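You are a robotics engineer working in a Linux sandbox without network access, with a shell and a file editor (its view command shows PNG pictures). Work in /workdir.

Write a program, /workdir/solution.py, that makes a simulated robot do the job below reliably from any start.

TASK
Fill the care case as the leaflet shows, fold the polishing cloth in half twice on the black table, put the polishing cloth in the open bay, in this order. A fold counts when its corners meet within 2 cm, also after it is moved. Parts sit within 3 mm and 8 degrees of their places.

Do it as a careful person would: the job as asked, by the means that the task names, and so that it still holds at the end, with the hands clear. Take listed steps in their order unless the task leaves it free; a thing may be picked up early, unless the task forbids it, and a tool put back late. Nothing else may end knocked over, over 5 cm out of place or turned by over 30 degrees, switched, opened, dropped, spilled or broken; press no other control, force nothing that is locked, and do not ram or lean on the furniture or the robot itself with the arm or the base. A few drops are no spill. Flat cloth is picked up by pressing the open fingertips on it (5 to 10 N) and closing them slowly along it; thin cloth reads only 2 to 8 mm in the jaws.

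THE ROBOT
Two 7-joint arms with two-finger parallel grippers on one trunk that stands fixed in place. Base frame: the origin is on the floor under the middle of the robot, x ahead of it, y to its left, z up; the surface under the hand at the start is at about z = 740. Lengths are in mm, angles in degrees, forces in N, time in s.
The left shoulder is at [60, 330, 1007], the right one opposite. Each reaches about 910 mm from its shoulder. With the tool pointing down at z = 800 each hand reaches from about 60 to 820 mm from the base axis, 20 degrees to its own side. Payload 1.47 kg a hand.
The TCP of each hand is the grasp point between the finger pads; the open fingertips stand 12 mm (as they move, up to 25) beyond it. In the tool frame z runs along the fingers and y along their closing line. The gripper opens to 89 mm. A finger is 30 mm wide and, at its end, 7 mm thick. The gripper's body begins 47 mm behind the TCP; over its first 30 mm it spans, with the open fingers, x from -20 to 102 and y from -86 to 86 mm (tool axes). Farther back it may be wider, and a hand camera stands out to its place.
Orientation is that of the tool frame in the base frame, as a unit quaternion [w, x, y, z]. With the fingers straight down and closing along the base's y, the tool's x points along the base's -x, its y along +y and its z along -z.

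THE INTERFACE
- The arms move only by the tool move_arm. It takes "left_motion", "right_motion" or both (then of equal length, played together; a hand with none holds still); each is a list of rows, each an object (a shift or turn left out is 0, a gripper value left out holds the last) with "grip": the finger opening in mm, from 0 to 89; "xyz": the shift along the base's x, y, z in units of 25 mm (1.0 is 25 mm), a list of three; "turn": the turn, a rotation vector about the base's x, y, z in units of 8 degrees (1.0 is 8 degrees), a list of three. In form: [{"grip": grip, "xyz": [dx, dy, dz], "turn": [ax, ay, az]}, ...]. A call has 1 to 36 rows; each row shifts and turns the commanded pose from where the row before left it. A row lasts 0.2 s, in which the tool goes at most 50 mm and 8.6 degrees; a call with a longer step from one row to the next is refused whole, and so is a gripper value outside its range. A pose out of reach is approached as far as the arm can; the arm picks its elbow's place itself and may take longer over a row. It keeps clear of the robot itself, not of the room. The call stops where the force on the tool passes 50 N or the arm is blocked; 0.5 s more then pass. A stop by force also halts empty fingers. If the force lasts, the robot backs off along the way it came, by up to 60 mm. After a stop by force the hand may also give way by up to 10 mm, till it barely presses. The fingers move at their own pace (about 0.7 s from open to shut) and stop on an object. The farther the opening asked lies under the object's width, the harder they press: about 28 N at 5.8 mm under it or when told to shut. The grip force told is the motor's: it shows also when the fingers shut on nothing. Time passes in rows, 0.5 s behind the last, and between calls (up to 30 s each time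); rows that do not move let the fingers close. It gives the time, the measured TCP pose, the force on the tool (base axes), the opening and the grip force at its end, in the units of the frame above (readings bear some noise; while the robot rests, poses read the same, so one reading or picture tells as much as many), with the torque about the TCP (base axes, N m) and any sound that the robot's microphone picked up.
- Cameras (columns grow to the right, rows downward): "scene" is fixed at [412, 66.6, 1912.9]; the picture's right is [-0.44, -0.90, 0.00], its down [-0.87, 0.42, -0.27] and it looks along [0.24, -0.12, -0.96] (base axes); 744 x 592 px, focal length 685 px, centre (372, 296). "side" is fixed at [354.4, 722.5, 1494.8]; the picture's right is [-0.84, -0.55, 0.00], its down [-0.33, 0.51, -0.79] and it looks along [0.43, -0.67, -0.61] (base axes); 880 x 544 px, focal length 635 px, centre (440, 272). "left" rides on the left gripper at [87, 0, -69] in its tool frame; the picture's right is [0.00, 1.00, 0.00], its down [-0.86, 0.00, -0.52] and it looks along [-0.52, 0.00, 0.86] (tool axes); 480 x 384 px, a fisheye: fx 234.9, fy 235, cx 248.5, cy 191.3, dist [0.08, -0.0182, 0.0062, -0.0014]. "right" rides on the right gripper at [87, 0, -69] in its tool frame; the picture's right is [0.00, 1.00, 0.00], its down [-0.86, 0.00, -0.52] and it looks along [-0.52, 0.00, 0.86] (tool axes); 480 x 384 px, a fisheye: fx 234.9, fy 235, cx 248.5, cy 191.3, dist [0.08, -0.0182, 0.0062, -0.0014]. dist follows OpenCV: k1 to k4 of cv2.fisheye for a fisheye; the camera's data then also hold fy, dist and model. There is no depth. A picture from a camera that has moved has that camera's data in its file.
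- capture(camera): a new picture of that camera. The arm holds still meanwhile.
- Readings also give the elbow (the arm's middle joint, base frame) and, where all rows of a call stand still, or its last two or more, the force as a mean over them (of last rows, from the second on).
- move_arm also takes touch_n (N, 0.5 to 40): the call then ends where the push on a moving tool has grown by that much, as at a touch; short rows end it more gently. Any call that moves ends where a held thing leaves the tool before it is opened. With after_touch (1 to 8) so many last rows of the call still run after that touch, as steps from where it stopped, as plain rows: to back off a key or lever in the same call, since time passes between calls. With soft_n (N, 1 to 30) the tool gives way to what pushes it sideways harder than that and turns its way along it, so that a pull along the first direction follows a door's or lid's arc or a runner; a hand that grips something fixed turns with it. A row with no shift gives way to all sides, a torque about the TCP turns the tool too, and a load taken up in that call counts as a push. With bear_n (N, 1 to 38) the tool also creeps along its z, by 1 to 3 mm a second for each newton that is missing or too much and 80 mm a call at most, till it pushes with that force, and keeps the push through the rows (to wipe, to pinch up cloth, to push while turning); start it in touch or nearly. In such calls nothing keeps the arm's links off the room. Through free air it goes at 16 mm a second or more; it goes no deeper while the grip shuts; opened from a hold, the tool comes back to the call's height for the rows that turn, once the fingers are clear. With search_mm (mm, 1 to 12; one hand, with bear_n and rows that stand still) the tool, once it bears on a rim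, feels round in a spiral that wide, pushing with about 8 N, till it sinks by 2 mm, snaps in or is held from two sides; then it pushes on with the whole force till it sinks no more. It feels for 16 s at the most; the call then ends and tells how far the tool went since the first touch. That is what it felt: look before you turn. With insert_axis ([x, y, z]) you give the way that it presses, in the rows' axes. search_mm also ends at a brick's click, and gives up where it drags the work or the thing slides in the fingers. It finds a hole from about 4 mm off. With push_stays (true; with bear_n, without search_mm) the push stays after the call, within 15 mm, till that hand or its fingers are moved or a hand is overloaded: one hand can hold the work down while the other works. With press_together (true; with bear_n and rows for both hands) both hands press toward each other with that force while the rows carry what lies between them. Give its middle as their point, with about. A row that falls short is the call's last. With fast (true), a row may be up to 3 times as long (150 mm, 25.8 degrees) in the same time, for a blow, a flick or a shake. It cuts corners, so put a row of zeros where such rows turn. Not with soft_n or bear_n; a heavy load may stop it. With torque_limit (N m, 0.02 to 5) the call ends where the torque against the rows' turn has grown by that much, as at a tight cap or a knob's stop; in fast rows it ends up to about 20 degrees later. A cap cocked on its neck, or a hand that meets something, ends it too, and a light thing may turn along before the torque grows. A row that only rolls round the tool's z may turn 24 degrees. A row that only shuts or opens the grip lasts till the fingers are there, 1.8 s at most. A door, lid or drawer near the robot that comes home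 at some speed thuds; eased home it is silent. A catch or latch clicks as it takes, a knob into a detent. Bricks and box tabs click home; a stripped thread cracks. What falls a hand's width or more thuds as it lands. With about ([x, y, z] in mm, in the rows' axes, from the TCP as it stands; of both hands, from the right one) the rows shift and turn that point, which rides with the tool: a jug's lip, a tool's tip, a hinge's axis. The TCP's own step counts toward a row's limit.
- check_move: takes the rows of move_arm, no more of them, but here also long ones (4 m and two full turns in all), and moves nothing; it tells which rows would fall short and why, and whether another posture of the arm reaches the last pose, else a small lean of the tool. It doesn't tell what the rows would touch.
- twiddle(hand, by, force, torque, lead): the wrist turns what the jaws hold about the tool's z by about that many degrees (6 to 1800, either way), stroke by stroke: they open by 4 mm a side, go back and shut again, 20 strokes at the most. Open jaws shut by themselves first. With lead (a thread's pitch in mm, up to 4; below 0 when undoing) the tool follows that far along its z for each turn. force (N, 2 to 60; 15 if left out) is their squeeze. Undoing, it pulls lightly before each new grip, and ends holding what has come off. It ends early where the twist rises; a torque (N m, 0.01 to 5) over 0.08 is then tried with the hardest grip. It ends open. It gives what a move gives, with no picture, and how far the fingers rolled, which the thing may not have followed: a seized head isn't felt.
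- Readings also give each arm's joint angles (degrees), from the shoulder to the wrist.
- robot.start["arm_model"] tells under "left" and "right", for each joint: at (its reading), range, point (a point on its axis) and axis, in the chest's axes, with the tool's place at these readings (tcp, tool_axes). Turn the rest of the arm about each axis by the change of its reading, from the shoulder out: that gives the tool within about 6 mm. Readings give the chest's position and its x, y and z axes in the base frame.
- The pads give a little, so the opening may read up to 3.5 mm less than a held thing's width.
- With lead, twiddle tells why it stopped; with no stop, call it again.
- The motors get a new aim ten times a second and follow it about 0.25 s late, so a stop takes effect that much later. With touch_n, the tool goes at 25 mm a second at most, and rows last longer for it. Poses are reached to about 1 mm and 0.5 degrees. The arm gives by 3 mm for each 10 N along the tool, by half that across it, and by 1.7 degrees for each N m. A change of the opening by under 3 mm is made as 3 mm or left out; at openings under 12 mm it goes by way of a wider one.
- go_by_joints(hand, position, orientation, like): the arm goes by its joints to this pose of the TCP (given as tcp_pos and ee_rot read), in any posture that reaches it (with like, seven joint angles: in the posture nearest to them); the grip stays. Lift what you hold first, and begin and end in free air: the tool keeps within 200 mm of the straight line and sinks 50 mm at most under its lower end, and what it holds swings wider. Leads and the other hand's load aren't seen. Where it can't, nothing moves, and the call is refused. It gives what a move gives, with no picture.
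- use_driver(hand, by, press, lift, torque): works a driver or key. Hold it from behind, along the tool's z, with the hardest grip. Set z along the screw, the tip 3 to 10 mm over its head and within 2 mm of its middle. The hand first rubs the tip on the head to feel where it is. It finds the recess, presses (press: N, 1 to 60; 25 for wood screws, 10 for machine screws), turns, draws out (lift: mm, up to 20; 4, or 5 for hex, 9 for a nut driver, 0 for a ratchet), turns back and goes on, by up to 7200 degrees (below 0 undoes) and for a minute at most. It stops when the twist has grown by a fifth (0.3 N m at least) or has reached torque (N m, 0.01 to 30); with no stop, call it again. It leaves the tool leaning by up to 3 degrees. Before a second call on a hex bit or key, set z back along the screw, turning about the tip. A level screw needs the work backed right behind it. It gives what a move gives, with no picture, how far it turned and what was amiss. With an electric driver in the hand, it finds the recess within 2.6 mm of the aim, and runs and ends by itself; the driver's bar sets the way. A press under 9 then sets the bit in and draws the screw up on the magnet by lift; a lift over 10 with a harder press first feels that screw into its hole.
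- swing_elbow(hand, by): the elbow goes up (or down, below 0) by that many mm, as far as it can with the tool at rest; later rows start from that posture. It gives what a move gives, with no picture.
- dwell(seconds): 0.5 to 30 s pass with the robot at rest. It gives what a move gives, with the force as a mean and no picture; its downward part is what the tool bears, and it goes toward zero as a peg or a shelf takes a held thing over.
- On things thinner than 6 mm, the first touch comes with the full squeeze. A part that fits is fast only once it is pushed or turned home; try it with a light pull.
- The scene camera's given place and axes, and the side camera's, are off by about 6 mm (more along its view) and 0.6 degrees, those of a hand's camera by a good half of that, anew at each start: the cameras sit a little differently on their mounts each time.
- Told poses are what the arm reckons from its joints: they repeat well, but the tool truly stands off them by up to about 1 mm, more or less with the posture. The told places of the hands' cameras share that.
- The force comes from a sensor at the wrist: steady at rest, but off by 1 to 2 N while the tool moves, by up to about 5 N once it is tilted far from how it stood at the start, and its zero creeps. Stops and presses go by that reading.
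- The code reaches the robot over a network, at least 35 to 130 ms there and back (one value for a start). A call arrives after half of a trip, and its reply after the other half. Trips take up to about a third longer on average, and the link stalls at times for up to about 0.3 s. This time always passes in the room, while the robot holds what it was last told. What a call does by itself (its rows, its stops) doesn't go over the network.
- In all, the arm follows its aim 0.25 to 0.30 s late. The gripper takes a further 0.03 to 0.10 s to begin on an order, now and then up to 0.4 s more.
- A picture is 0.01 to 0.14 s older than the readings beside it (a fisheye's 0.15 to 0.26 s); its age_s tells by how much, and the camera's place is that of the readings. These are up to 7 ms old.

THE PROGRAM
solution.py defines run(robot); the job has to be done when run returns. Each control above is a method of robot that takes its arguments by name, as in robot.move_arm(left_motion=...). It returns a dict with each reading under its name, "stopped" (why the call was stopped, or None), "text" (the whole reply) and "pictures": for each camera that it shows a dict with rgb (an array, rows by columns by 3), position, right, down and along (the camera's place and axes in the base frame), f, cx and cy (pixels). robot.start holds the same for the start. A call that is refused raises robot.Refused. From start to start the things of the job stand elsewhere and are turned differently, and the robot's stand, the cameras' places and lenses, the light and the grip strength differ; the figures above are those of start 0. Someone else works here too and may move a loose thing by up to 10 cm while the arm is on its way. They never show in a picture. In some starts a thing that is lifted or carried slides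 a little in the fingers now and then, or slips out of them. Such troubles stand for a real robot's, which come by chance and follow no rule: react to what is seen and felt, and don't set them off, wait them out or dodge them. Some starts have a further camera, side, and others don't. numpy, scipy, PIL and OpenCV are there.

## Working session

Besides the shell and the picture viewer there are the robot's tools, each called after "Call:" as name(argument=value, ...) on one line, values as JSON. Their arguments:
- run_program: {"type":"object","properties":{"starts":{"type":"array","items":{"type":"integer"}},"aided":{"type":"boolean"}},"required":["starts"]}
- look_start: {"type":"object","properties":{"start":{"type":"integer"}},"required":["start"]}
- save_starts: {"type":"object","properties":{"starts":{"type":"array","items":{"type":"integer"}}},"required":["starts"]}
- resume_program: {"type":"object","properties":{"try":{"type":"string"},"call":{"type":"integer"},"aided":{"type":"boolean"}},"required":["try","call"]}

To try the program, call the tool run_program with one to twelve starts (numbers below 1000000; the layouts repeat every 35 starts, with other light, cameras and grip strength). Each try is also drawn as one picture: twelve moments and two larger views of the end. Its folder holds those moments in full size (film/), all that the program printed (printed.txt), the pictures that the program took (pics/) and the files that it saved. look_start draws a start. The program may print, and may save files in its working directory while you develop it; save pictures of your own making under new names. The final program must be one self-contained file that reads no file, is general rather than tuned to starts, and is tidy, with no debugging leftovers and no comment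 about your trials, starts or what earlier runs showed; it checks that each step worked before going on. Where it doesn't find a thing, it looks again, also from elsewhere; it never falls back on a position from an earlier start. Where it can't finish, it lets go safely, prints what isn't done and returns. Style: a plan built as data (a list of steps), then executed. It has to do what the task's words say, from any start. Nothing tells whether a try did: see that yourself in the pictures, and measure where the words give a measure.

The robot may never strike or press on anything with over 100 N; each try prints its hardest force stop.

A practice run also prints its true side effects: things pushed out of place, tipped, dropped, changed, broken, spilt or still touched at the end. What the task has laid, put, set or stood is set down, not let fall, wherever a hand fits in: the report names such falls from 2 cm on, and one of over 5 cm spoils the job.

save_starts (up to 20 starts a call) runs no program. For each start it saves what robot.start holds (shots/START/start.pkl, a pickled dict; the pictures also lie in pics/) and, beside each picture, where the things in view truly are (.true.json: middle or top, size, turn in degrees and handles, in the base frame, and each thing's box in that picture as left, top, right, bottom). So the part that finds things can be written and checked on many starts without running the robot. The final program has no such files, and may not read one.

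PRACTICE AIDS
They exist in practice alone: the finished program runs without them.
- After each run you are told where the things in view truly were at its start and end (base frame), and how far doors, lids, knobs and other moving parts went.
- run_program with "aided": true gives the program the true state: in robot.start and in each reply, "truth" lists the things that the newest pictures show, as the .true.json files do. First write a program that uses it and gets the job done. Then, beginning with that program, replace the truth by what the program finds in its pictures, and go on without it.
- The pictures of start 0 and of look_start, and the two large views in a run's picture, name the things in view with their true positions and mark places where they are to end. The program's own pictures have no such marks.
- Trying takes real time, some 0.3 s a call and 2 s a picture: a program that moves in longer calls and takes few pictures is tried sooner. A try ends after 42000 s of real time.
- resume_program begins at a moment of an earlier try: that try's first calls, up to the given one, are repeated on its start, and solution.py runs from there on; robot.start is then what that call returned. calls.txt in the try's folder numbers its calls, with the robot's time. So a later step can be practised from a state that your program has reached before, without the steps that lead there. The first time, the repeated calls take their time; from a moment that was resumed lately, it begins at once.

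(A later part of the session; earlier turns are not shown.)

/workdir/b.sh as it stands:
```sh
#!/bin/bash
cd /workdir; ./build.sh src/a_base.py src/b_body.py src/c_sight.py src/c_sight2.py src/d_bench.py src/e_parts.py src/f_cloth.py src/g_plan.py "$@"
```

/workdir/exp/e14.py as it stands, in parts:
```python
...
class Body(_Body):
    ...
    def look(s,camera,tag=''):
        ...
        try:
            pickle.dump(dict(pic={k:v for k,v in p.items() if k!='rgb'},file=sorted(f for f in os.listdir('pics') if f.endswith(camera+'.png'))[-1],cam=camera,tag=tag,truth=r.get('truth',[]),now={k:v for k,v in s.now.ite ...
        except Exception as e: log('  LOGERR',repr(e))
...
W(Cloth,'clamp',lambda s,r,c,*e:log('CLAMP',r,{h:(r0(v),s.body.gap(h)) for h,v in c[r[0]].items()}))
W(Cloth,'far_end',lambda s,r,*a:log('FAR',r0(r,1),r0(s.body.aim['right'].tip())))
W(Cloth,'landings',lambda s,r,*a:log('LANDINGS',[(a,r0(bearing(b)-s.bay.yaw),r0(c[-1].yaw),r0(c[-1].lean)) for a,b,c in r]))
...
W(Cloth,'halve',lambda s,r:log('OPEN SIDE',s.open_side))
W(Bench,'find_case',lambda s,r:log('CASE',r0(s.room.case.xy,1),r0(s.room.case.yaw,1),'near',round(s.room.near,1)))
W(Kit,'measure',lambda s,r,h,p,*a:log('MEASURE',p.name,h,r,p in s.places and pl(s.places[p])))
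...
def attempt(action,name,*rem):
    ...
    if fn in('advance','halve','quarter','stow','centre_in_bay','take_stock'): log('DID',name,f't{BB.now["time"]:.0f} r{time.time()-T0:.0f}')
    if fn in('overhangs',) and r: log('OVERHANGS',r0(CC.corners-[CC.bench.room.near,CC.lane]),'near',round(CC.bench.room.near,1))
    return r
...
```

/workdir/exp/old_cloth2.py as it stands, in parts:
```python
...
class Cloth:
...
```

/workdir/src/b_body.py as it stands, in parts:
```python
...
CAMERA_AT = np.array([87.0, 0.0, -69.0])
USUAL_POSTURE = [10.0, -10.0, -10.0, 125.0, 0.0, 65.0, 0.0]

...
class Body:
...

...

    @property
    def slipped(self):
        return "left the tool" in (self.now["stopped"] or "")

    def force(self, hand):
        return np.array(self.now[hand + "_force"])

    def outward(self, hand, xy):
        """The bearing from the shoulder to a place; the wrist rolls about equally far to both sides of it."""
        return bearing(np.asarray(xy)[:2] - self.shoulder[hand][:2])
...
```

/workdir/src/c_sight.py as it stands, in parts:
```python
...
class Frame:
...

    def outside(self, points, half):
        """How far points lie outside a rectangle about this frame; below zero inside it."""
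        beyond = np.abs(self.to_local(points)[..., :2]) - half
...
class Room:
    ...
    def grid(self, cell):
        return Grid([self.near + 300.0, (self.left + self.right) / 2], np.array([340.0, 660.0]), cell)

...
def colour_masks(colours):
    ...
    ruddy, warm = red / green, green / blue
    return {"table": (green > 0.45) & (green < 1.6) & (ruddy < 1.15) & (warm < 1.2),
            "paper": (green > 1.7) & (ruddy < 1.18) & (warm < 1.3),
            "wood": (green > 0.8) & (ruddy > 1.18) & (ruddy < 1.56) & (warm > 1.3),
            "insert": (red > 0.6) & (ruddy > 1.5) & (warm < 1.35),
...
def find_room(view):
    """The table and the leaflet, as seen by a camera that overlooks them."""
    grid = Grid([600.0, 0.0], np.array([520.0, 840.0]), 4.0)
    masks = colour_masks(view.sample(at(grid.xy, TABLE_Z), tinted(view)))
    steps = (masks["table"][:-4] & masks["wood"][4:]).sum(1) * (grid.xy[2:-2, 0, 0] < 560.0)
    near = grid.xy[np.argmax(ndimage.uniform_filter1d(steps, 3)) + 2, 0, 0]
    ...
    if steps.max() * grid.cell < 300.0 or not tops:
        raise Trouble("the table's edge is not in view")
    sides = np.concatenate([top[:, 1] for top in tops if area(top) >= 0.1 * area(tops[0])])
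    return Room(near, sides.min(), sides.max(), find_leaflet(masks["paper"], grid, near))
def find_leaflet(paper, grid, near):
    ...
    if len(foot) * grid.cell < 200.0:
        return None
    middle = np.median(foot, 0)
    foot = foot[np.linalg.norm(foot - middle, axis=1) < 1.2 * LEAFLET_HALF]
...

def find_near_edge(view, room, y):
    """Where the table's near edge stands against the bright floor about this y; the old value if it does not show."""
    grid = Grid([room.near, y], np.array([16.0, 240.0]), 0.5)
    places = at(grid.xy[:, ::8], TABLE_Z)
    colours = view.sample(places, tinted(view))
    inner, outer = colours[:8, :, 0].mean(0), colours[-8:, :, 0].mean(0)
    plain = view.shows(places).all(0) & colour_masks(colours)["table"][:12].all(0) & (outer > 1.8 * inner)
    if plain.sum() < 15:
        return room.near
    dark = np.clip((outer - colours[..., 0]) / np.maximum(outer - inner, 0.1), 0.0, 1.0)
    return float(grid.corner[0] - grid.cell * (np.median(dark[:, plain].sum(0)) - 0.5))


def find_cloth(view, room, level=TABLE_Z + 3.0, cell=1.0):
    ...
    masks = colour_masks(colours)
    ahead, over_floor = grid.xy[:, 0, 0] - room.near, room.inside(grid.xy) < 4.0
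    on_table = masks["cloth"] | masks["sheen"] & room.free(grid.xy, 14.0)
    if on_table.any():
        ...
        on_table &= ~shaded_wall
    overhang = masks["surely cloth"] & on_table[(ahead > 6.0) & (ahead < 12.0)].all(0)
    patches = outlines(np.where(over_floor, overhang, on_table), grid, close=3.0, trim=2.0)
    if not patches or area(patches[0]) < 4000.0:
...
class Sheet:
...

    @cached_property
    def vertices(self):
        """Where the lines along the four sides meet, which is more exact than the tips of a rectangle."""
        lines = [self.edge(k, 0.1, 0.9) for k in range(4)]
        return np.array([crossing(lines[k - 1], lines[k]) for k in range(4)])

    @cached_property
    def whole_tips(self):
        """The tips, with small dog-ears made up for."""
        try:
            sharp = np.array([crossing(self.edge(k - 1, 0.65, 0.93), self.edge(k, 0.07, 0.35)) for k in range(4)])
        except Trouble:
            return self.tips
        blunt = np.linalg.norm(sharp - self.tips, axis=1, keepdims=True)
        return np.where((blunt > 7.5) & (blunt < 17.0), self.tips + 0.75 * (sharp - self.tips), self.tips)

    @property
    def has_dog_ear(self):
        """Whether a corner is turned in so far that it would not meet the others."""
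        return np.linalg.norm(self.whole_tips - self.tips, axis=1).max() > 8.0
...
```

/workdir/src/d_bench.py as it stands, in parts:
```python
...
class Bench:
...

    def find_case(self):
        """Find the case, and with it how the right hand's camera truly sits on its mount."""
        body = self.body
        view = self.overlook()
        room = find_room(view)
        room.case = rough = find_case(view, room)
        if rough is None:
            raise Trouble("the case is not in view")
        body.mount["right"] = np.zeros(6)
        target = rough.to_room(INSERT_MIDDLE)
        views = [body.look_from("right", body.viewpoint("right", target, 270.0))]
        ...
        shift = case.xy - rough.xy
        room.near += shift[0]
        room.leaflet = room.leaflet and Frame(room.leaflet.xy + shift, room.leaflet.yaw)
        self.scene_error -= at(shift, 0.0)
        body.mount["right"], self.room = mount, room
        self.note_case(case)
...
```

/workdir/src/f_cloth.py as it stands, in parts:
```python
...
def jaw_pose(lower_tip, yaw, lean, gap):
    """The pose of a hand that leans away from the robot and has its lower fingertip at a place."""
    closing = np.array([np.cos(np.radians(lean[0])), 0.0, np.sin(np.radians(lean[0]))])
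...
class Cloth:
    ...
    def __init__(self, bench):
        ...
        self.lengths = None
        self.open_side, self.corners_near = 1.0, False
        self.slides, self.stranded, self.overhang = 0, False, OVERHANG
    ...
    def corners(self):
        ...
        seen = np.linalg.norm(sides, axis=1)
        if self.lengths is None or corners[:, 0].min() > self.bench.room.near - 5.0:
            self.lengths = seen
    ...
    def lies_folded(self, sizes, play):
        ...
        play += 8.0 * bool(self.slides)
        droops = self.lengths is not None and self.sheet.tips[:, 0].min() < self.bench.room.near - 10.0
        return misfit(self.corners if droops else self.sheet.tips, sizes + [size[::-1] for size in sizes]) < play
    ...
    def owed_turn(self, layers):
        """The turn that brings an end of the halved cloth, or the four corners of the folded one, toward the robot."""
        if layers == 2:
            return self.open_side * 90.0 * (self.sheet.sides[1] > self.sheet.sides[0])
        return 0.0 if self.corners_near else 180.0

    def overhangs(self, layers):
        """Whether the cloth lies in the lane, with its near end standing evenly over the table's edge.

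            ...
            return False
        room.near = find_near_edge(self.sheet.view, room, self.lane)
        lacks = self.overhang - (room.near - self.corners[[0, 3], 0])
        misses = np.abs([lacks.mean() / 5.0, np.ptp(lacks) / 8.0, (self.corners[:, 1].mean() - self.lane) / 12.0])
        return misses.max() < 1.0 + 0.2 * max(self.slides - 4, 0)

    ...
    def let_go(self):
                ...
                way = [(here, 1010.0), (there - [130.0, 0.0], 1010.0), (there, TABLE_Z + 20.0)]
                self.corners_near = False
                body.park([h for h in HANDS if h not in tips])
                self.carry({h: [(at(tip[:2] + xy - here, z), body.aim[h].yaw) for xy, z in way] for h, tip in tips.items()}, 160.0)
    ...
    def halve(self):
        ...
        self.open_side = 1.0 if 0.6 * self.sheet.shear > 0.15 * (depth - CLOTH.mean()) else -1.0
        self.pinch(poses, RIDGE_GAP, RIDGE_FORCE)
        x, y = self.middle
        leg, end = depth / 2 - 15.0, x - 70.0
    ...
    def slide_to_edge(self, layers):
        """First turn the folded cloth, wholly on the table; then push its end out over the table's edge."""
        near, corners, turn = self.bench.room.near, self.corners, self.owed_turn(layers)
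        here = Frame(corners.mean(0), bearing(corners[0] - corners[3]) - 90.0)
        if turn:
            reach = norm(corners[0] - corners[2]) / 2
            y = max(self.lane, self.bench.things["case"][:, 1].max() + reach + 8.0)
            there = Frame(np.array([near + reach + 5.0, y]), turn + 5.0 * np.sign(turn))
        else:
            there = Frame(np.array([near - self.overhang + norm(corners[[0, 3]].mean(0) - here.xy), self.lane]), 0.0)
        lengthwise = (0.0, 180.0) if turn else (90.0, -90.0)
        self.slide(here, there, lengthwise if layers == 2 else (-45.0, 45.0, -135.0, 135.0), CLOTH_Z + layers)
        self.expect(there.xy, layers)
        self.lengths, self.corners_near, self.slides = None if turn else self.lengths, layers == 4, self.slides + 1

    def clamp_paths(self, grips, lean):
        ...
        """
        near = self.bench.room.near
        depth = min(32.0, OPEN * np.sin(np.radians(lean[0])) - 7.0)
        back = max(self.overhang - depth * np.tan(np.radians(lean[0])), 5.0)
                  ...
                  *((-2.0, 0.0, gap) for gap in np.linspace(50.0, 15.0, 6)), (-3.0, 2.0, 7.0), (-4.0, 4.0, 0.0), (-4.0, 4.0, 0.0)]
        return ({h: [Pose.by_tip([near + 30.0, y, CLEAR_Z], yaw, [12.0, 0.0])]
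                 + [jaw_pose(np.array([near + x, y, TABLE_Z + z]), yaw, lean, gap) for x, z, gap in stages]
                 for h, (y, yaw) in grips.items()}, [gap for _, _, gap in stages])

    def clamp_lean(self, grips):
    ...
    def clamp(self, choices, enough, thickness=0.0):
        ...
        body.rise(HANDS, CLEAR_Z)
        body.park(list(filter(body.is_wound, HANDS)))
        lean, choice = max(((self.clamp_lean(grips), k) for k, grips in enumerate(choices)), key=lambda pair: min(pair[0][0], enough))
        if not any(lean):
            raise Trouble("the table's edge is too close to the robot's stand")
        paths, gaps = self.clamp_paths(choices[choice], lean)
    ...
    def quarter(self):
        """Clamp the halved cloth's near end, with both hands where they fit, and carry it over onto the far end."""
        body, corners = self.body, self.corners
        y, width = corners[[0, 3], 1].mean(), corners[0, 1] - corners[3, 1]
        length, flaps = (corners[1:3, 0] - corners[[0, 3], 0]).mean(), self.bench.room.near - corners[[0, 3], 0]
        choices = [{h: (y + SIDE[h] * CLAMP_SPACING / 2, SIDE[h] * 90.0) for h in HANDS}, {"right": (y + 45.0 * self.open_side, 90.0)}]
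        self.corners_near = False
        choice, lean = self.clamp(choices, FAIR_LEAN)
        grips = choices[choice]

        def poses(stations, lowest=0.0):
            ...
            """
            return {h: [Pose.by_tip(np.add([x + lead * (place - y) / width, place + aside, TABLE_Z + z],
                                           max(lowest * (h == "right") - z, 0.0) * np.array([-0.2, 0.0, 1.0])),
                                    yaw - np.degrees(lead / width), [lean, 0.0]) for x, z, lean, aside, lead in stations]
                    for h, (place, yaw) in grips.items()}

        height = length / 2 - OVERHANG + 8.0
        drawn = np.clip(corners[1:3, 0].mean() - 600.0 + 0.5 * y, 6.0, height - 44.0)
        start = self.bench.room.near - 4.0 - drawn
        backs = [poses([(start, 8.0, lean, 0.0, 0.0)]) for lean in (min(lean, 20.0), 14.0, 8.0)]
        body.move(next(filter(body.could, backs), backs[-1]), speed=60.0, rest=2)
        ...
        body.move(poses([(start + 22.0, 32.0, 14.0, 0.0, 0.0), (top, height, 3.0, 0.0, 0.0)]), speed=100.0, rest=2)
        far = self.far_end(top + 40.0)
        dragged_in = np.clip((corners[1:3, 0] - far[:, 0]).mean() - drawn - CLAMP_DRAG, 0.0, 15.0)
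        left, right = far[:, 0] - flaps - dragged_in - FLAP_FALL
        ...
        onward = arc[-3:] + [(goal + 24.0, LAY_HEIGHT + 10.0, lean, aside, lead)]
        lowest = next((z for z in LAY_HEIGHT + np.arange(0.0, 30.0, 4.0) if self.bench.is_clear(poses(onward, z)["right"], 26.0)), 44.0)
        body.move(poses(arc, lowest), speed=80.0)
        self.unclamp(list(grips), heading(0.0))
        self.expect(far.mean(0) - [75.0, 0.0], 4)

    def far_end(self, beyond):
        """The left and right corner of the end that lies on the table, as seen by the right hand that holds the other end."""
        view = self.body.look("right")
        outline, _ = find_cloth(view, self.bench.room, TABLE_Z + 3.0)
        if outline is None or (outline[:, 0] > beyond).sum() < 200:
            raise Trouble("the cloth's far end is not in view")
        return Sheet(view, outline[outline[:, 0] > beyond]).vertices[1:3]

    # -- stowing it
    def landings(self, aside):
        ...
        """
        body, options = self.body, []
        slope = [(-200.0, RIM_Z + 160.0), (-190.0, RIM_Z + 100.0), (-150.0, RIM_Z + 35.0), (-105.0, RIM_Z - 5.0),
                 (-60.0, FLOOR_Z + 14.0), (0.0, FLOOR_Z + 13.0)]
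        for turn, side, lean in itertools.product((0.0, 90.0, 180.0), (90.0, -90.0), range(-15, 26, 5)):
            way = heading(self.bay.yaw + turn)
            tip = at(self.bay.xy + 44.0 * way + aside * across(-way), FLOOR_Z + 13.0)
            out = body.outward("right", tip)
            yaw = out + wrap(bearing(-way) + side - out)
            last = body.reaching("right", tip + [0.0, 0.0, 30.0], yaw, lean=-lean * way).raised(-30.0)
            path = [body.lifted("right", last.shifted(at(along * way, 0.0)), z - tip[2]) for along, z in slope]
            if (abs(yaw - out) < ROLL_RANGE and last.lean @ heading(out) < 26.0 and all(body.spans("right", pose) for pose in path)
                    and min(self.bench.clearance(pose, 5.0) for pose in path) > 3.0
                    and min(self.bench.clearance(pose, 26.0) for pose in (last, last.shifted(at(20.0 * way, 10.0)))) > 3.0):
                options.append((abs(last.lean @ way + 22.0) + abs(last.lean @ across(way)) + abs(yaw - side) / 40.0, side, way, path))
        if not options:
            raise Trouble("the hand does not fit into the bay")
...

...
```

View /workdir/view/a.png

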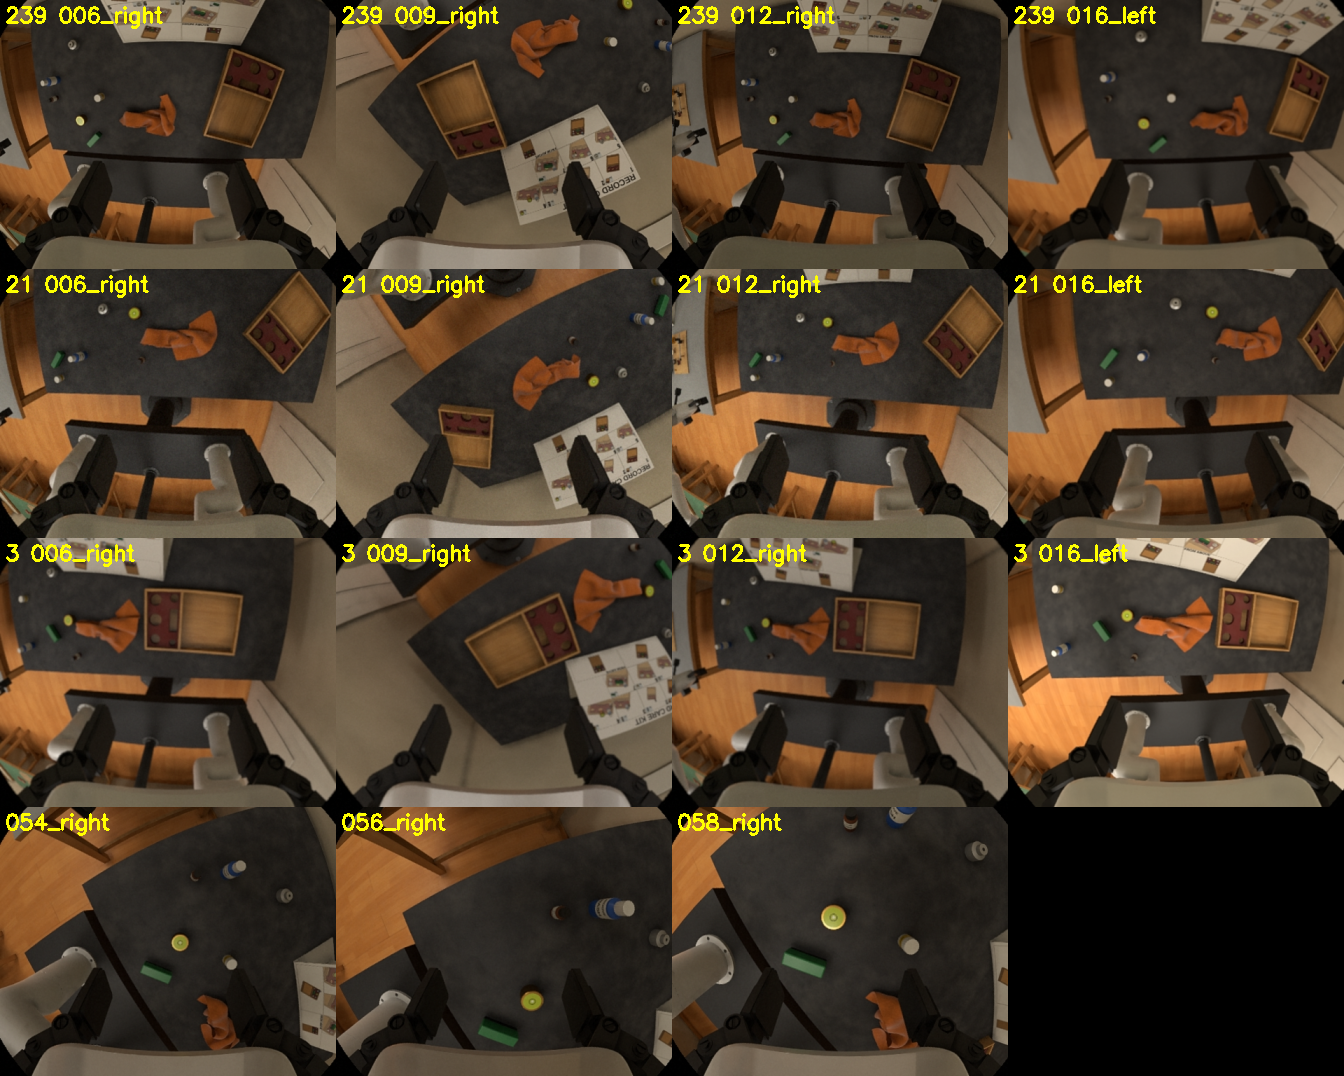

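```bash
cd /workdir && for f in a_base b_body c_sight d_bench e_parts f_cloth g_plan; do cp src/$f.py exp/old11_$f.py; done; grep -n "mount\|overlook\|scene_error" src/e_parts.py src/c_sight2.py; python - <<'E'
def edit(p,*pairs):
    s=open(p).read()
    for a,b in pairs:
        assert s.count(a)==1,(p,a,s.count(a))
        s=s.replace(a,b)
    open(p,'w').write(s)

edit('src/c_sight.py',
('''    def outside(self, points, half):
''','''    def frame_in_room(self, frame):
        return Frame(self.to_room(frame.xy), self.yaw + frame.yaw)

    def pose_in_room(self, pose):
        return Pose(self.to_room(pose.pos), self.yaw + pose.yaw, pose.lean @ self.axes)

    def outside(self, points, half):
'''),
('np.array([340.0, 660.0]), cell)','np.array([340.0, 700.0]), cell)'),
('''    return {"table": (green > 0.45) & (green < 1.6) & (ruddy < 1.15) & (warm < 1.2),
''','''    return {"table": (green > 0.45) & (green < 1.6) & (ruddy < 1.15) & (warm < 1.2),
            "dark": (green > 0.05) & (green < 0.45),
'''),
('''    steps = (masks["table"][:-4] & masks["wood"][4:]).sum(1)''','''    steps = (masks["table"][:-4] & (masks["wood"] | masks["dark"])[4:]).sum(1)'''),
('''def find_near_edge(view, room, y):
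    """Where the table's near edge stands against the bright floor about this y; the old value if it does not show."""
    grid = Grid([room.near, y], np.array([16.0, 240.0]), 0.5)
    places = at(grid.xy[:, ::8], TABLE_Z)
    colours = view.sample(places, tinted(view))
    inner, outer = colours[:8, :, 0].mean(0), colours[-8:, :, 0].mean(0)
    plain = view.shows(places).all(0) & colour_masks(colours)["table"][:12].all(0) & (outer > 1.8 * inner)
    if plain.sum() < 15:
        return room.near
    dark = np.clip((outer - colours[..., 0]) / np.maximum(outer - inner, 0.1), 0.0, 1.0)
    return float(grid.corner[0] - grid.cell * (np.median(dark[:, plain].sum(0)) - 0.5))
''','''def find_edge(view, edge):
    """The shift from a frame that faces the table to where the table's edge shows against the bright floor; zero if it does not."""
    picture = tinted(view)
    for guess in (0.0, 16.0, -16.0):
        grid = Grid([guess, 0.0], np.array([16.0, 240.0]), 0.5)
        places = edge.to_room(at(grid.xy[:, ::8], TABLE_Z))
        colours = view.sample(places, picture)
        inner, outer = colours[:8, :, 0].mean(0), colours[-8:, :, 0].mean(0)
        plain = view.shows(places).all(0) & colour_masks(colours)["table"][:12].all(0) & (outer > 1.8 * inner)
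        if plain.sum() >= 15:
            dark = np.clip((outer - colours[..., 0]) / np.maximum(outer - inner, 0.1), 0.0, 1.0)
            return (grid.corner[0] - grid.cell * (np.median(dark[:, plain].sum(0)) - 0.5)) * edge.axes[0]
    return np.zeros(2)
'''),
('''    ahead, over_floor = grid.xy[:, 0, 0] - room.near, room.inside(grid.xy) < 4.0
''','''    ahead, aside, over_floor = grid.xy[:, 0, 0] - room.near, room.left - grid.xy[0, :, 1], room.inside(grid.xy) < 4.0
'''),
('''    overhang = masks["surely cloth"] & on_table[(ahead > 6.0) & (ahead < 12.0)].all(0)
''','''    at_near, at_left = on_table[np.abs(ahead - 9.0) < 3.0].all(0), on_table[:, np.abs(aside - 9.0) < 3.0].all(1)
    overhang = masks["surely cloth"] & np.where(ahead[:, None] < 4.0, at_near, at_left[:, None])
'''))

edit('src/d_bench.py',
('''    def find_case(self):
        """Find the case, and with it how the right hand's camera truly sits on its mount."""
        body = self.body
        view = self.overlook()
        room = find_room(view)
        room.case = rough = find_case(view, room)
        if rough is None:
            raise Trouble("the case is not in view")
        body.mount["right"] = np.zeros(6)
''','''    def overviews(self):
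        """Pictures of the whole table, each with its camera: the scene camera's, then the hands' from high above."""
        body = self.body
        yield "scene", self.overlook()
        for hand in ("right", "left"):
            body.park([OTHER[hand]])
            yield hand, body.look_from(hand, body.viewpoint(hand, [560.0, SIDE[hand] * 60.0, TABLE_Z], 680.0, 0.0))

    def find_case(self):
        """Find the table and the case, and with the case how the right hand's camera truly sits on its mount."""
        body = self.body
        for camera, view in self.overviews():
            room = find_room(view)
            rough = room and find_case(view, room)
            if rough:
                break
        else:
            raise Trouble("no camera shows the table with the case")
        body.park(["left"])
        body.mount["right"] = np.zeros(6)
'''),
('''        room.near += shift[0]
        room.leaflet = room.leaflet and Frame(room.leaflet.xy + shift, room.leaflet.yaw)
        self.scene_error -= at(shift, 0.0)
''','''        room.near, room.left, room.right = room.near + shift[0], room.left + shift[1], room.right + shift[1]
        room.leaflet = room.leaflet and Frame(room.leaflet.xy + shift, room.leaflet.yaw)
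        if camera == "scene":
            self.scene_error -= at(shift, 0.0)
'''))
edit('src/c_sight.py',
('''        raise Trouble("the table's edge is not in view")
''','''        return None
'''),
('''    """The table and the leaflet, as seen by a camera that overlooks them."""''','''    """The table and the leaflet, as seen by a camera that overlooks them; None if the table's edge does not show."""'''))

edit('src/b_body.py',
('''USUAL_POSTURE =''','''STAND_FRONT = 160.0
USUAL_POSTURE ='''))

edit('src/f_cloth.py',
('''    """The pose of a hand that leans away from the robot and has its lower fingertip at a place."""''',
 '''    """The pose of a hand that leans along x and has its lower fingertip at a place."""'''),
('''self.open_side, self.corners_near = 1.0, False''','''self.open_side, self.faces_edge = 1.0, False'''),
('''    @cached_property
    def lane(self):
        """The y of the strip of table on which the halved cloth is worked: as nearly between the arms as the case allows."""
        rim = self.bench.things["case"]
        return float(np.max(rim[rim[:, 0] < self.bench.room.near + 320.0, 1] + 90.0, initial=0.0))
''','''    @cached_property
    def hand(self):
        """The hand that clamps the cloth: the right one at the near edge; if the robot's stand is too close to that, the left."""
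        return "right" if self.bench.room.near > STAND_FRONT + 65.0 else "left"

    @cached_property
    def lane(self):
        """The y of the strip of table that is as nearly between the arms as the case allows."""
        rim = self.bench.things["case"]
        return float(np.max(rim[rim[:, 0] < self.bench.room.near + 320.0, 1] + 90.0, initial=0.0))

    @property
    def edge(self):
        """The place at the table's edge where the cloth is clamped, facing the table. The folded cloth is worked in this frame."""
        room = self.bench.room
        if self.hand == "left":
            return Frame(np.array([room.near + 235.0, room.left]), -90.0)
        return Frame(np.array([room.near, self.lane]), 0.0)
'''),
('''    @property
    def corners(self):
        """The folded cloth's corners. An end that droops over the table's edge looks short, and is reckoned from the other."""
        corners = self.sheet.vertices.copy()
''','''    @property
    def from_edge(self):
        return Sheet(self.sheet.view, self.edge.to_local(self.sheet.outline))

    @property
    def corners(self):
        """The folded cloth's corners. An end that droops over the table's edge looks short, and is reckoned from the other."""
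        corners = self.from_edge.vertices
'''),
('''corners[:, 0].min() > self.bench.room.near - 5.0:''','''corners[:, 0].min() > -5.0:'''),
('''self.sheet.tips[:, 0].min() < self.bench.room.near - 10.0''','''self.from_edge.tips[:, 0].min() < -10.0'''),
('''        """The turn that brings an end of the halved cloth, or the four corners of the folded one, toward the robot."""
        if layers == 2:
            return self.open_side * 90.0 * (self.sheet.sides[1] > self.sheet.sides[0])
        return 0.0 if self.corners_near else 180.0
''','''        """The turn that brings the chosen end of the halved cloth, or the four corners of the folded one, toward the edge."""
        length, width = self.from_edge.sides[:2]
        if layers == 2 and width > length:
            return self.open_side * 90.0
        return 0.0 if self.faces_edge else 180.0
'''),
('''        room.near = find_near_edge(self.sheet.view, room, self.lane)
        lacks = self.overhang - (room.near - self.corners[[0, 3], 0])
        misses = np.abs([lacks.mean() / 5.0, np.ptp(lacks) / 8.0, (self.corners[:, 1].mean() - self.lane) / 12.0])
''','''        room.near, room.left = [room.near, room.left] + find_edge(self.sheet.view, self.edge)
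        lacks = self.overhang + self.corners[[0, 3], 0]
        misses = np.abs([lacks.mean() / 5.0, np.ptp(lacks) / 8.0, self.corners[:, 1].mean() / 12.0])
'''),
('''"""Whether the cloth lies in the lane, with its near end standing evenly over the table's edge.''','''"""Whether the cloth lies square before the edge, with one end standing evenly over it.'''),
('''                self.corners_near = False
                body.park(''','''                self.faces_edge = False
                body.park('''),
('''        self.pinch(poses, RIDGE_GAP, RIDGE_FORCE)
''','''        self.faces_edge = self.hand == "right" or self.open_side > 0.0
        self.pinch(poses, RIDGE_GAP, RIDGE_FORCE)
'''),
('''        near, corners, turn = self.bench.room.near, self.corners, self.owed_turn(layers)
''','''        edge, corners, turn = self.edge, self.corners, self.owed_turn(layers)
'''),
('''            reach = norm(corners[0] - corners[2]) / 2
            y = max(self.lane, self.bench.things["case"][:, 1].max() + reach + 8.0)
            there = Frame(np.array([near + reach + 5.0, y]), turn + 5.0 * np.sign(turn))
        else:
            there = Frame(np.array([near - self.overhang + norm(corners[[0, 3]].mean(0) - here.xy), self.lane]), 0.0)
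        lengthwise = (0.0, 180.0) if turn else (90.0, -90.0)
''','''            reach, rim = norm(corners[0] - corners[2]) / 2, edge.to_local(self.bench.things["case"])
            y = np.max(rim[rim[:, 0] < 560.0, 1] + reach + 8.0, initial=0.0)
            there = Frame(np.array([reach + 5.0, y]), turn + 5.0 * np.sign(turn))
        else:
            there = Frame(np.array([norm(corners[[0, 3]].mean(0) - here.xy) - self.overhang, 0.0]), 0.0)
        here, there = edge.frame_in_room(here), edge.frame_in_room(there)
        lengthwise = (0.0, 180.0) if abs(turn) == 90.0 else (90.0, -90.0)
'''),
('''self.lengths, self.corners_near, self.slides = None if turn else self.lengths, layers == 4, self.slides + 1''',
 '''self.lengths, self.faces_edge, self.slides = None if turn else self.lengths, True, self.slides + 1'''),
('''        near = self.bench.room.near
        depth = min(32.0''','''        depth = min(32.0'''),
('''        return ({h: [Pose.by_tip([near + 30.0, y, CLEAR_Z], yaw, [12.0, 0.0])]
                 + [jaw_pose(np.array([near + x, y, TABLE_Z + z]), yaw, lean, gap) for x, z, gap in stages]
                 for h, (y, yaw) in grips.items()}, [gap for _, _, gap in stages])
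''','''        paths = {h: [Pose.by_tip([30.0, y, CLEAR_Z], yaw, [12.0, 0.0])]
                 + [jaw_pose(np.array([x, y, TABLE_Z + z]), yaw, lean, gap) for x, z, gap in stages] for h, (y, yaw) in grips.items()}
        return {h: list(map(self.edge.pose_in_room, path)) for h, path in paths.items()}, [gap for _, _, gap in stages]
'''),
('''        body.park(list(filter(body.is_wound, HANDS)))
''','''        body.park([h for h in HANDS if body.is_wound(h) or h not in choices[0]])
'''),
('''            raise Trouble("the table's edge is too close to the robot's stand")''','''            raise Trouble("no hand gets under the cloth at the table's edge")'''),
('''        body, corners = self.body, self.corners
        y, width = corners[[0, 3], 1].mean(), corners[0, 1] - corners[3, 1]
        length, flaps = (corners[1:3, 0] - corners[[0, 3], 0]).mean(), self.bench.room.near - corners[[0, 3], 0]
        choices = [{h: (y + SIDE[h] * CLAMP_SPACING / 2, SIDE[h] * 90.0) for h in HANDS}, {"right": (y + 45.0 * self.open_side, 90.0)}]
        self.corners_near = False
        choice, lean = self.clamp(choices, FAIR_LEAN)
        grips = choices[choice]
''','''        body, edge, corners = self.body, self.edge, self.corners
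        y, width = corners[[0, 3], 1].mean(), corners[0, 1] - corners[3, 1]
        length, flaps = (corners[1:3, 0] - corners[[0, 3], 0]).mean(), -corners[[0, 3], 0]
        both = {h: (y + SIDE[h] * CLAMP_SPACING / 2, SIDE[h] * 90.0) for h in HANDS}
        alone = {self.hand: (y + 45.0 * self.open_side, 90.0)}
        choices = [both, alone] if self.hand == "right" else [alone]
        choice, lean = self.clamp(choices, FAIR_LEAN)
        grips = choices[choice]
'''),
('''            return {h: [Pose.by_tip(np.add([x + lead * (place - y) / width, place + aside, TABLE_Z + z],
                                           max(lowest * (h == "right") - z, 0.0) * np.array([-0.2, 0.0, 1.0])),
                                    yaw - np.degrees(lead / width), [lean, 0.0]) for x, z, lean, aside, lead in stations]
                    for h, (place, yaw) in grips.items()}
''','''            return {h: [edge.pose_in_room(Pose.by_tip(np.add([x + lead * (place - y) / width, place + aside, TABLE_Z + z],
                                                             max(lowest * (h == "right") - z, 0.0) * np.array([-0.2, 0.0, 1.0])),
                                                      yaw - np.degrees(lead / width), [lean, 0.0]))
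                        for x, z, lean, aside, lead in stations] for h, (place, yaw) in grips.items()}
'''),
('''        height = length / 2 - OVERHANG + 8.0
        drawn = np.clip(corners[1:3, 0].mean() - 600.0 + 0.5 * y, 6.0, height - 44.0)
        start = self.bench.room.near - 4.0 - drawn
''','''        height, lying = length / 2 - OVERHANG + 8.0, edge.to_room(corners[1:3].mean(0))
        drawn = np.clip(lying @ [1.0, 0.5] - 600.0, 6.0, height - 44.0)
        start = -4.0 - drawn
'''),
('''        far = self.far_end(top + 40.0)
''','''        far = self.far_end(lying, top + 40.0)
'''),
('''is_clear(poses(onward, z)["right"], 26.0)), 44.0)''','''is_clear(poses(onward, z)[self.hand], 26.0)), 44.0)'''),
('''        self.unclamp(list(grips), heading(0.0))
        self.expect(far.mean(0) - [75.0, 0.0], 4)
''','''        self.faces_edge = False
        self.unclamp(list(grips), heading(edge.yaw))
        self.expect(edge.to_room(far.mean(0) - [75.0, 0.0]), 4)
'''),
('''    def far_end(self, beyond):
        """The left and right corner of the end that lies on the table, as seen by the right hand that holds the other end."""
        view = self.body.look("right")
        outline, _ = find_cloth(view, self.bench.room, TABLE_Z + 3.0)
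        if outline is None or (outline[:, 0] > beyond).sum() < 200:
            raise Trouble("the cloth's far end is not in view")
        return Sheet(view, outline[outline[:, 0] > beyond]).vertices[1:3]
''','''    def far_end(self, about, beyond):
        """The left and right corner of the end that lies on the table about a place, while the other end is held up."""
        body = self.body
        if self.hand == "right":
            view = body.look("right")
        else:
            view = body.look_from("right", body.viewpoint("right", at(about - 60.0 * heading(body.outward("right", about)), TABLE_Z), 340.0))
            body.park(["right"])
        outline, _ = find_cloth(view, self.bench.room, TABLE_Z + 3.0)
        outline = np.zeros((0, 2)) if outline is None else self.edge.to_local(outline)
        if (outline[:, 0] > beyond).sum() < 200:
            raise Trouble("the cloth's far end is not in view")
        return Sheet(view, outline[outline[:, 0] > beyond]).vertices[1:3]
'''),
('''        body, options = self.body, []
        slope''','''        body, hand, options = self.body, self.hand, []
        slope'''),
('''            out = body.outward("right", tip)
''','''            out = body.outward(hand, tip)
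'''),
('''last = body.reaching("right", tip''','''last = body.reaching(hand, tip'''),
('''path = [body.lifted("right", last''','''path = [body.lifted(hand, last'''),
('''all(body.spans("right", pose) for pose in path)''','''all(body.spans(hand, pose) for pose in path)'''),
('''                options.append((abs(last.lean @ way + 22.0) + abs(last.lean @ across(way)) + abs(yaw - side) / 40.0, side, way, path))
''','''                cost = abs(last.lean @ way + 22.0) + abs(last.lean @ across(way)) + abs(yaw - side - self.edge.yaw) / 40.0
                options.append((cost, side, way, path))
'''),
('''        body, corners = self.body, self.corners
        y = corners[3, 1] + 35.0''','''        body, hand, corners = self.body, self.hand, self.corners
        y = corners[3, 1] + 35.0'''),
('''        side, way, path = landings[self.clamp([{"right": (y, side)} for side, _, _ in landings], GOOD_LEAN, FOUR_LAYERS)[0]]
        body.move({"right": Pose.by_tip(body.aim["right"].tip() + [90.0, 0.0, 135.0], side, [12.0, 0.0])}, speed=120.0, rest=2)
        if not self.holds("right"):
            raise Trouble("the fingers closed without the cloth")
        lifted = body.aim["right"].raised(RIM_Z + 220.0 - body.aim["right"].tip()[2])
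        above = body.reaching("right", at(self.bay.xy, RIM_Z + 220.0), path[0].yaw)
        body.move({"right": lifted}, speed=160.0)
        if not body.could({"right": [above, *path]}):
            body.unwind("right", lifted)
        body.move({"right": [above, path[0]]}, speed=160.0)
        body.move({"right": path[1:]}, speed=80.0)
        if not self.holds("right"):
            raise Trouble("the cloth left the fingers")
        self.unclamp(["right"], way)
''','''        side, way, path = landings[self.clamp([{hand: (y, side)} for side, _, _ in landings], GOOD_LEAN, FOUR_LAYERS)[0]]
        hanging = Pose.by_tip(self.edge.to_local(body.aim[hand].tip()) + [90.0, 0.0, 135.0], side, [12.0, 0.0])
        body.move({hand: self.edge.pose_in_room(hanging)}, speed=120.0, rest=2)
        if not self.holds(hand):
            raise Trouble("the fingers closed without the cloth")
        lifted = body.aim[hand].raised(RIM_Z + 220.0 - body.aim[hand].tip()[2])
        above = body.reaching(hand, at(self.bay.xy, RIM_Z + 220.0), path[0].yaw)
        body.move({hand: lifted}, speed=160.0)
        if not body.could({hand: [above, *path]}):
            body.unwind(hand, lifted)
        body.move({hand: [above, path[0]]}, speed=160.0)
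        body.move({hand: path[1:]}, speed=80.0)
        if not self.holds(hand):
            raise Trouble("the cloth left the fingers")
        self.unclamp([hand], way)
'''))
edit('exp/e14.py',("r0(CC.corners-[CC.bench.room.near,CC.lane]),'near',round(CC.bench.room.near,1))","r0(CC.corners),'edge',r0(CC.edge.xy,1))"),
("r0(s.body.aim['right'].tip())))","r0(s.edge.to_local(s.body.aim[s.hand].tip()))))"),
("'near',round(s.room.near,1)))","'near',round(s.room.near,1),'left',round(s.room.left,1)))"),
("dict(near=CC.bench.room.near,","dict(near=CC.bench.room.near,left=CC.bench.room.left,"))
E
grep -n "corners_near\|find_near_edge" src/*; cat tools/mock.py; cat tools/t_room.py | head -30
```

```text
src/e_parts.py:117:                yield self.bench.overlook()
import sys; sys.path.insert(0,'/workdir/tools')
from common import *
import traceback, json
from scipy.spatial.transform import Rotation as R
A=np.array
class Mock:
    class Refused(Exception): pass
    def __init__(s,S,n):
        s.S=S; s.start=load(n); s.now={k:v for k,v in s.start.items() if k!='pictures'}; s.T=truth(n); s.poly=None; s.bench=None; s.warn={}; s.t=0; s.held=2.5; s.but=()
        s.p={h:A(s.now[h+'_tcp_pos'],float) for h in S.HANDS}; s.r={h:R.from_quat(np.roll(s.now[h+'_ee_rot'],-1)) for h in S.HANDS}; s.yaw=None
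    def w(s,what,v):
        who=[f.name for f in traceback.extract_stack() if 'src/' in f.filename and f.name not in('move','_play','send','<genexpr>','carry','carry_both','press','rise','approach','rub','set_grip','work','follow','<dictcomp>')][-1:]; who=who[0] if who else 'carry'
        k=(what,who); s.warn[k]=max(s.warn.get(k,-1e9),round(float(v)))
    def move_arm(s,left_motion=None,right_motion=None,**o):
        S=s.S; rows={h:m for h,m in zip(S.HANDS,(left_motion,right_motion)) if m}; n=len(next(iter(rows.values()))); assert 1<=n<=36 and all(len(m)==n for m in rows.values()),n
        stopped=None; B=s.bench.body
        if s.yaw is None: s.yaw={h:B.aim[h].yaw for h in S.HANDS}
        for i in range(n):
            for h,m in rows.items():
                d=A(m[i].get('xyz',[0,0,0]))*25; t=A(m[i].get('turn',[0,0,0]))*8; k=3 if o.get('fast') else 1
                if np.linalg.norm(d)>50*k or np.linalg.norm(t)>8.6*k: s.w('ROW too long',max(np.linalg.norm(d),np.linalg.norm(t)))
                s.p[h]=s.p[h]+d; s.r[h]=R.from_rotvec(t,degrees=True)*s.r[h]
                if 'grip' in m[i]: assert 0<=m[i]['grip']<=89; s.now[h+"_finger_gap"]=max(m[i]["grip"],s.held*(m[0]["grip"]>20 and len(m)>3))
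            P={h:S.Pose.of(s.p[h],s.r[h],s.yaw[h]) for h in S.HANDS}; s.yaw={h:P[h].yaw for h in P}
            for h in rows:
                st=B.stretch(h,P[h]); g=s.now[h+'_finger_gap']
                if st>640 or st<200: s.w(h+' stretch',st)
                if abs(P[h].yaw-B.outward(h,P[h].pos))>170: s.w(h+' roll',abs(P[h].yaw-B.outward(h,P[h].pos)))
                if s.bench.room and s.bench.clearance(P[h],g,s.but)<0: s.w(h+' hits',-s.bench.clearance(P[h],g,s.but)); os.environ.get('V') and print('hit',h,P[h].pos.round(),round(P[h].yaw),P[h].lean.round())
                if P[h].tip(g)[2]<736: s.w(h+' low',740-P[h].tip(g)[2])
            if not B.apart(P,s.now['left_finger_gap']): s.w('close',1); os.environ.get('V') and print('close',[(P[h].pos.round(),round(P[h].yaw),P[h].lean.round()) for h in P])
            s.t+=.2
            if 'touch_n' in o and s.touch(P): stopped='as much as was asked'; break
        s.t+=.6
        for h in S.HANDS: s.now[h+'_tcp_pos']=s.p[h].tolist(); s.now[h+'_ee_rot']=np.roll(s.r[h].as_quat(),1).tolist()
        return {**s.now,'stopped':stopped,'text':'','time':s.t}
    def check_move(s,**k): return {'text':'every row is in reach'}
    def go_by_joints(s,**k): raise s.Refused()
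    def touch(s,P): return np.linalg.norm(P['left'].tip()-P['right'].tip())>258
    def capture(s,camera):
        p=dict(s.start['pictures'][camera]); S=s.S
        if camera!='scene':
            M=s.r[camera].as_matrix(); p.update(position=s.p[camera]+M@[87,0,-69],right=M@[0,1,0],down=M@[-.857,0,-.515],along=M@[-.515,0,.857])
        v=S.View(p); H,W=v.rgb.shape[:2]; im=np.zeros((H,W,3),np.uint8)+A([54,49,42],np.uint8)
        ring=np.concatenate([np.linspace(a,b,30) for a,b in zip(s.poly,np.roll(s.poly,-1,0))])
        cv2.fillPoly(im,[(v.project(S.at(ring,743))*16).astype(np.int32)],(190,100,45),cv2.LINE_AA,4); p['rgb']=im
        return {'pictures':{camera:p}}
def bench(S,n):
    M=Mock(S,n); W=S.Bench(M); M.bench=W; T=M.T; tb=T['black table']['top']; c=T['care case']
    W.room=None; room=S.find_room(S.View(M.start['pictures']['scene'])); room.near=tb[0]-355; room.case=S.Frame(A(c['centre'][:2]),c['yaw'])
    W.things['case']=S.rim_points(room.case); W.room=room
    return M,W
import sys; sys.path.insert(0,'/workdir/tools')
from common import *
import time
S=src('a','c')
for s in range(40):
    st=load(s); t=truth(s); v=S.View(st['pictures']['scene']); tb=t['black table']['top']; t0=time.time()
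    try: r=S.find_room(v)
    except S.Trouble as e: print(s,e); continue
    c=S.find_case(v,r); tc=t['care case']; L=t.get('care kit leaflet')
    o,whole=S.find_cloth(v,r,755,2.0)
    print(s,'near',round(r.near-tb[0]+355),'r/l',round(r.right-tb[1]+645),round(r.left-tb[1]-645),'leaf',r.leaflet and (r.leaflet.xy.round().tolist(),round(r.leaflet.yaw),round(r.leaflet_half),round(r.leaflet.xy[0]-r.near)),L and (L['centre'][:2],L['yaw']+90),'case',c and ((c.xy-tc['centre'][:2]).round().tolist(),round(S.wrap(c.yaw-tc['yaw']))),'cloth',o is not None and round(S.area(o)/928))
print(time.time()-t0)
```

```bash
cd /workdir && cat > tools/ed.py <<'E'
def edit(p,*pairs):
    s=open(p).read()
    for a,b in pairs:
        assert s.count(a)==1,(p,a,s.count(a))
        s=s.replace(a,b)
    open(p,'w').write(s)
E
python - <<'E'
import sys; sys.path.insert(0,'tools')
from ed import edit
edit('src/f_cloth.py',
('''        body.move(poses(arc, lowest), speed=80.0)
        self.faces_edge = False
''','''        self.faces_edge = False
        body.move(poses(arc, lowest), speed=80.0)
'''),
('itertools.product((0.0, 90.0, 180.0), (90.0, -90.0), range(-15, 26, 5))','itertools.product((0.0, 90.0, 180.0), (90.0, 90.0 + SIDE[hand] * 180.0), range(-15, 26, 5))'))
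edit('tools/dry.py',
("p=rect(s.expected,S.CLOTH[::-1]/[4 if q else 2,4]-1.5,0 if s.expected[0]<W0.room.near+(80 if q else 150) else 3)","p=rect(s.expected,S.CLOTH[::-1]/[4 if q else 2,4]-1.5,s.edge.yaw+(0 if s.edge.to_local(s.expected)[0]<(80 if q else 150) else 3))"),
("p=M.poly-[np.clip(M.poly[1,0]-600,6,99)+8,0]","p=M.poly-s.edge.axes[0]*(np.clip(M.poly[1,0]-600,6,99)+8)"),
("p=rect(s.expected,S.CLOTH[::-1]/4-1.5,2)","p=rect(s.expected,S.CLOTH[::-1]/4-1.5,s.edge.yaw+2)"),
("    def halve(s): p=","    def halve(s):\n        if os.environ.get('SIDE'): s.open_side=float(os.environ['SIDE']); s.faces_edge=s.hand=='right' or s.open_side>0\n        p="))
edit('tools/mock.py',("room.near=tb[0]-355;","room.near=tb[0]-355; room.left=tb[1]+645;"))
E
./b.sh exp/e14.py; for sd in 1 -1; do SIDE=$sd V=1 timeout 250 python tools/dry.py 29 2>&1 | tail -12 | cut -c1-400; done; timeout 200 python tools/dry.py 5 18 3 2>&1 | tail -6 | cut -c1-400
```

```text
All done.
29 ['LANDINGS [(90.0, 180, -13, [-4, -19]), (270.0, 180, -193, [-4, -19])]', 'SAYS All done.'] {}
All done.
29 ['LANDINGS [(90.0, 0, -193, [0, -22]), (270.0, 0, -13, [0, -22])]', 'SAYS All done.'] {'left stretch@unclamp': 647}
All done.
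5 ['LANDINGS [(90.0, 0, 47, [15, -14]), (-90.0, 0, -133, [15, -14])]', 'SAYS All done.'] {'close@quarter': 1, 'close@unclamp': 1, 'close@park': 1}
All done.
18 ['LANDINGS [(90.0, 180, 35, [11, -16]), (-90.0, 0, 35, [-11, 16])]', 'SAYS All done.'] {'close@quarter': 1, 'close@unclamp': 1, 'close@park': 1}
All done.
3 ['LANDINGS [(-90.0, 180, -92, [20, -1]), (90.0, 180, 88, [20, -1])]', 'SAYS All done.'] {'left roll@park': 175, 'left stretch@clamp': 194, 'left stretch@quarter': 190, 'close@quarter': 1, 'close@unclamp': 1, 'close@park': 1}
```

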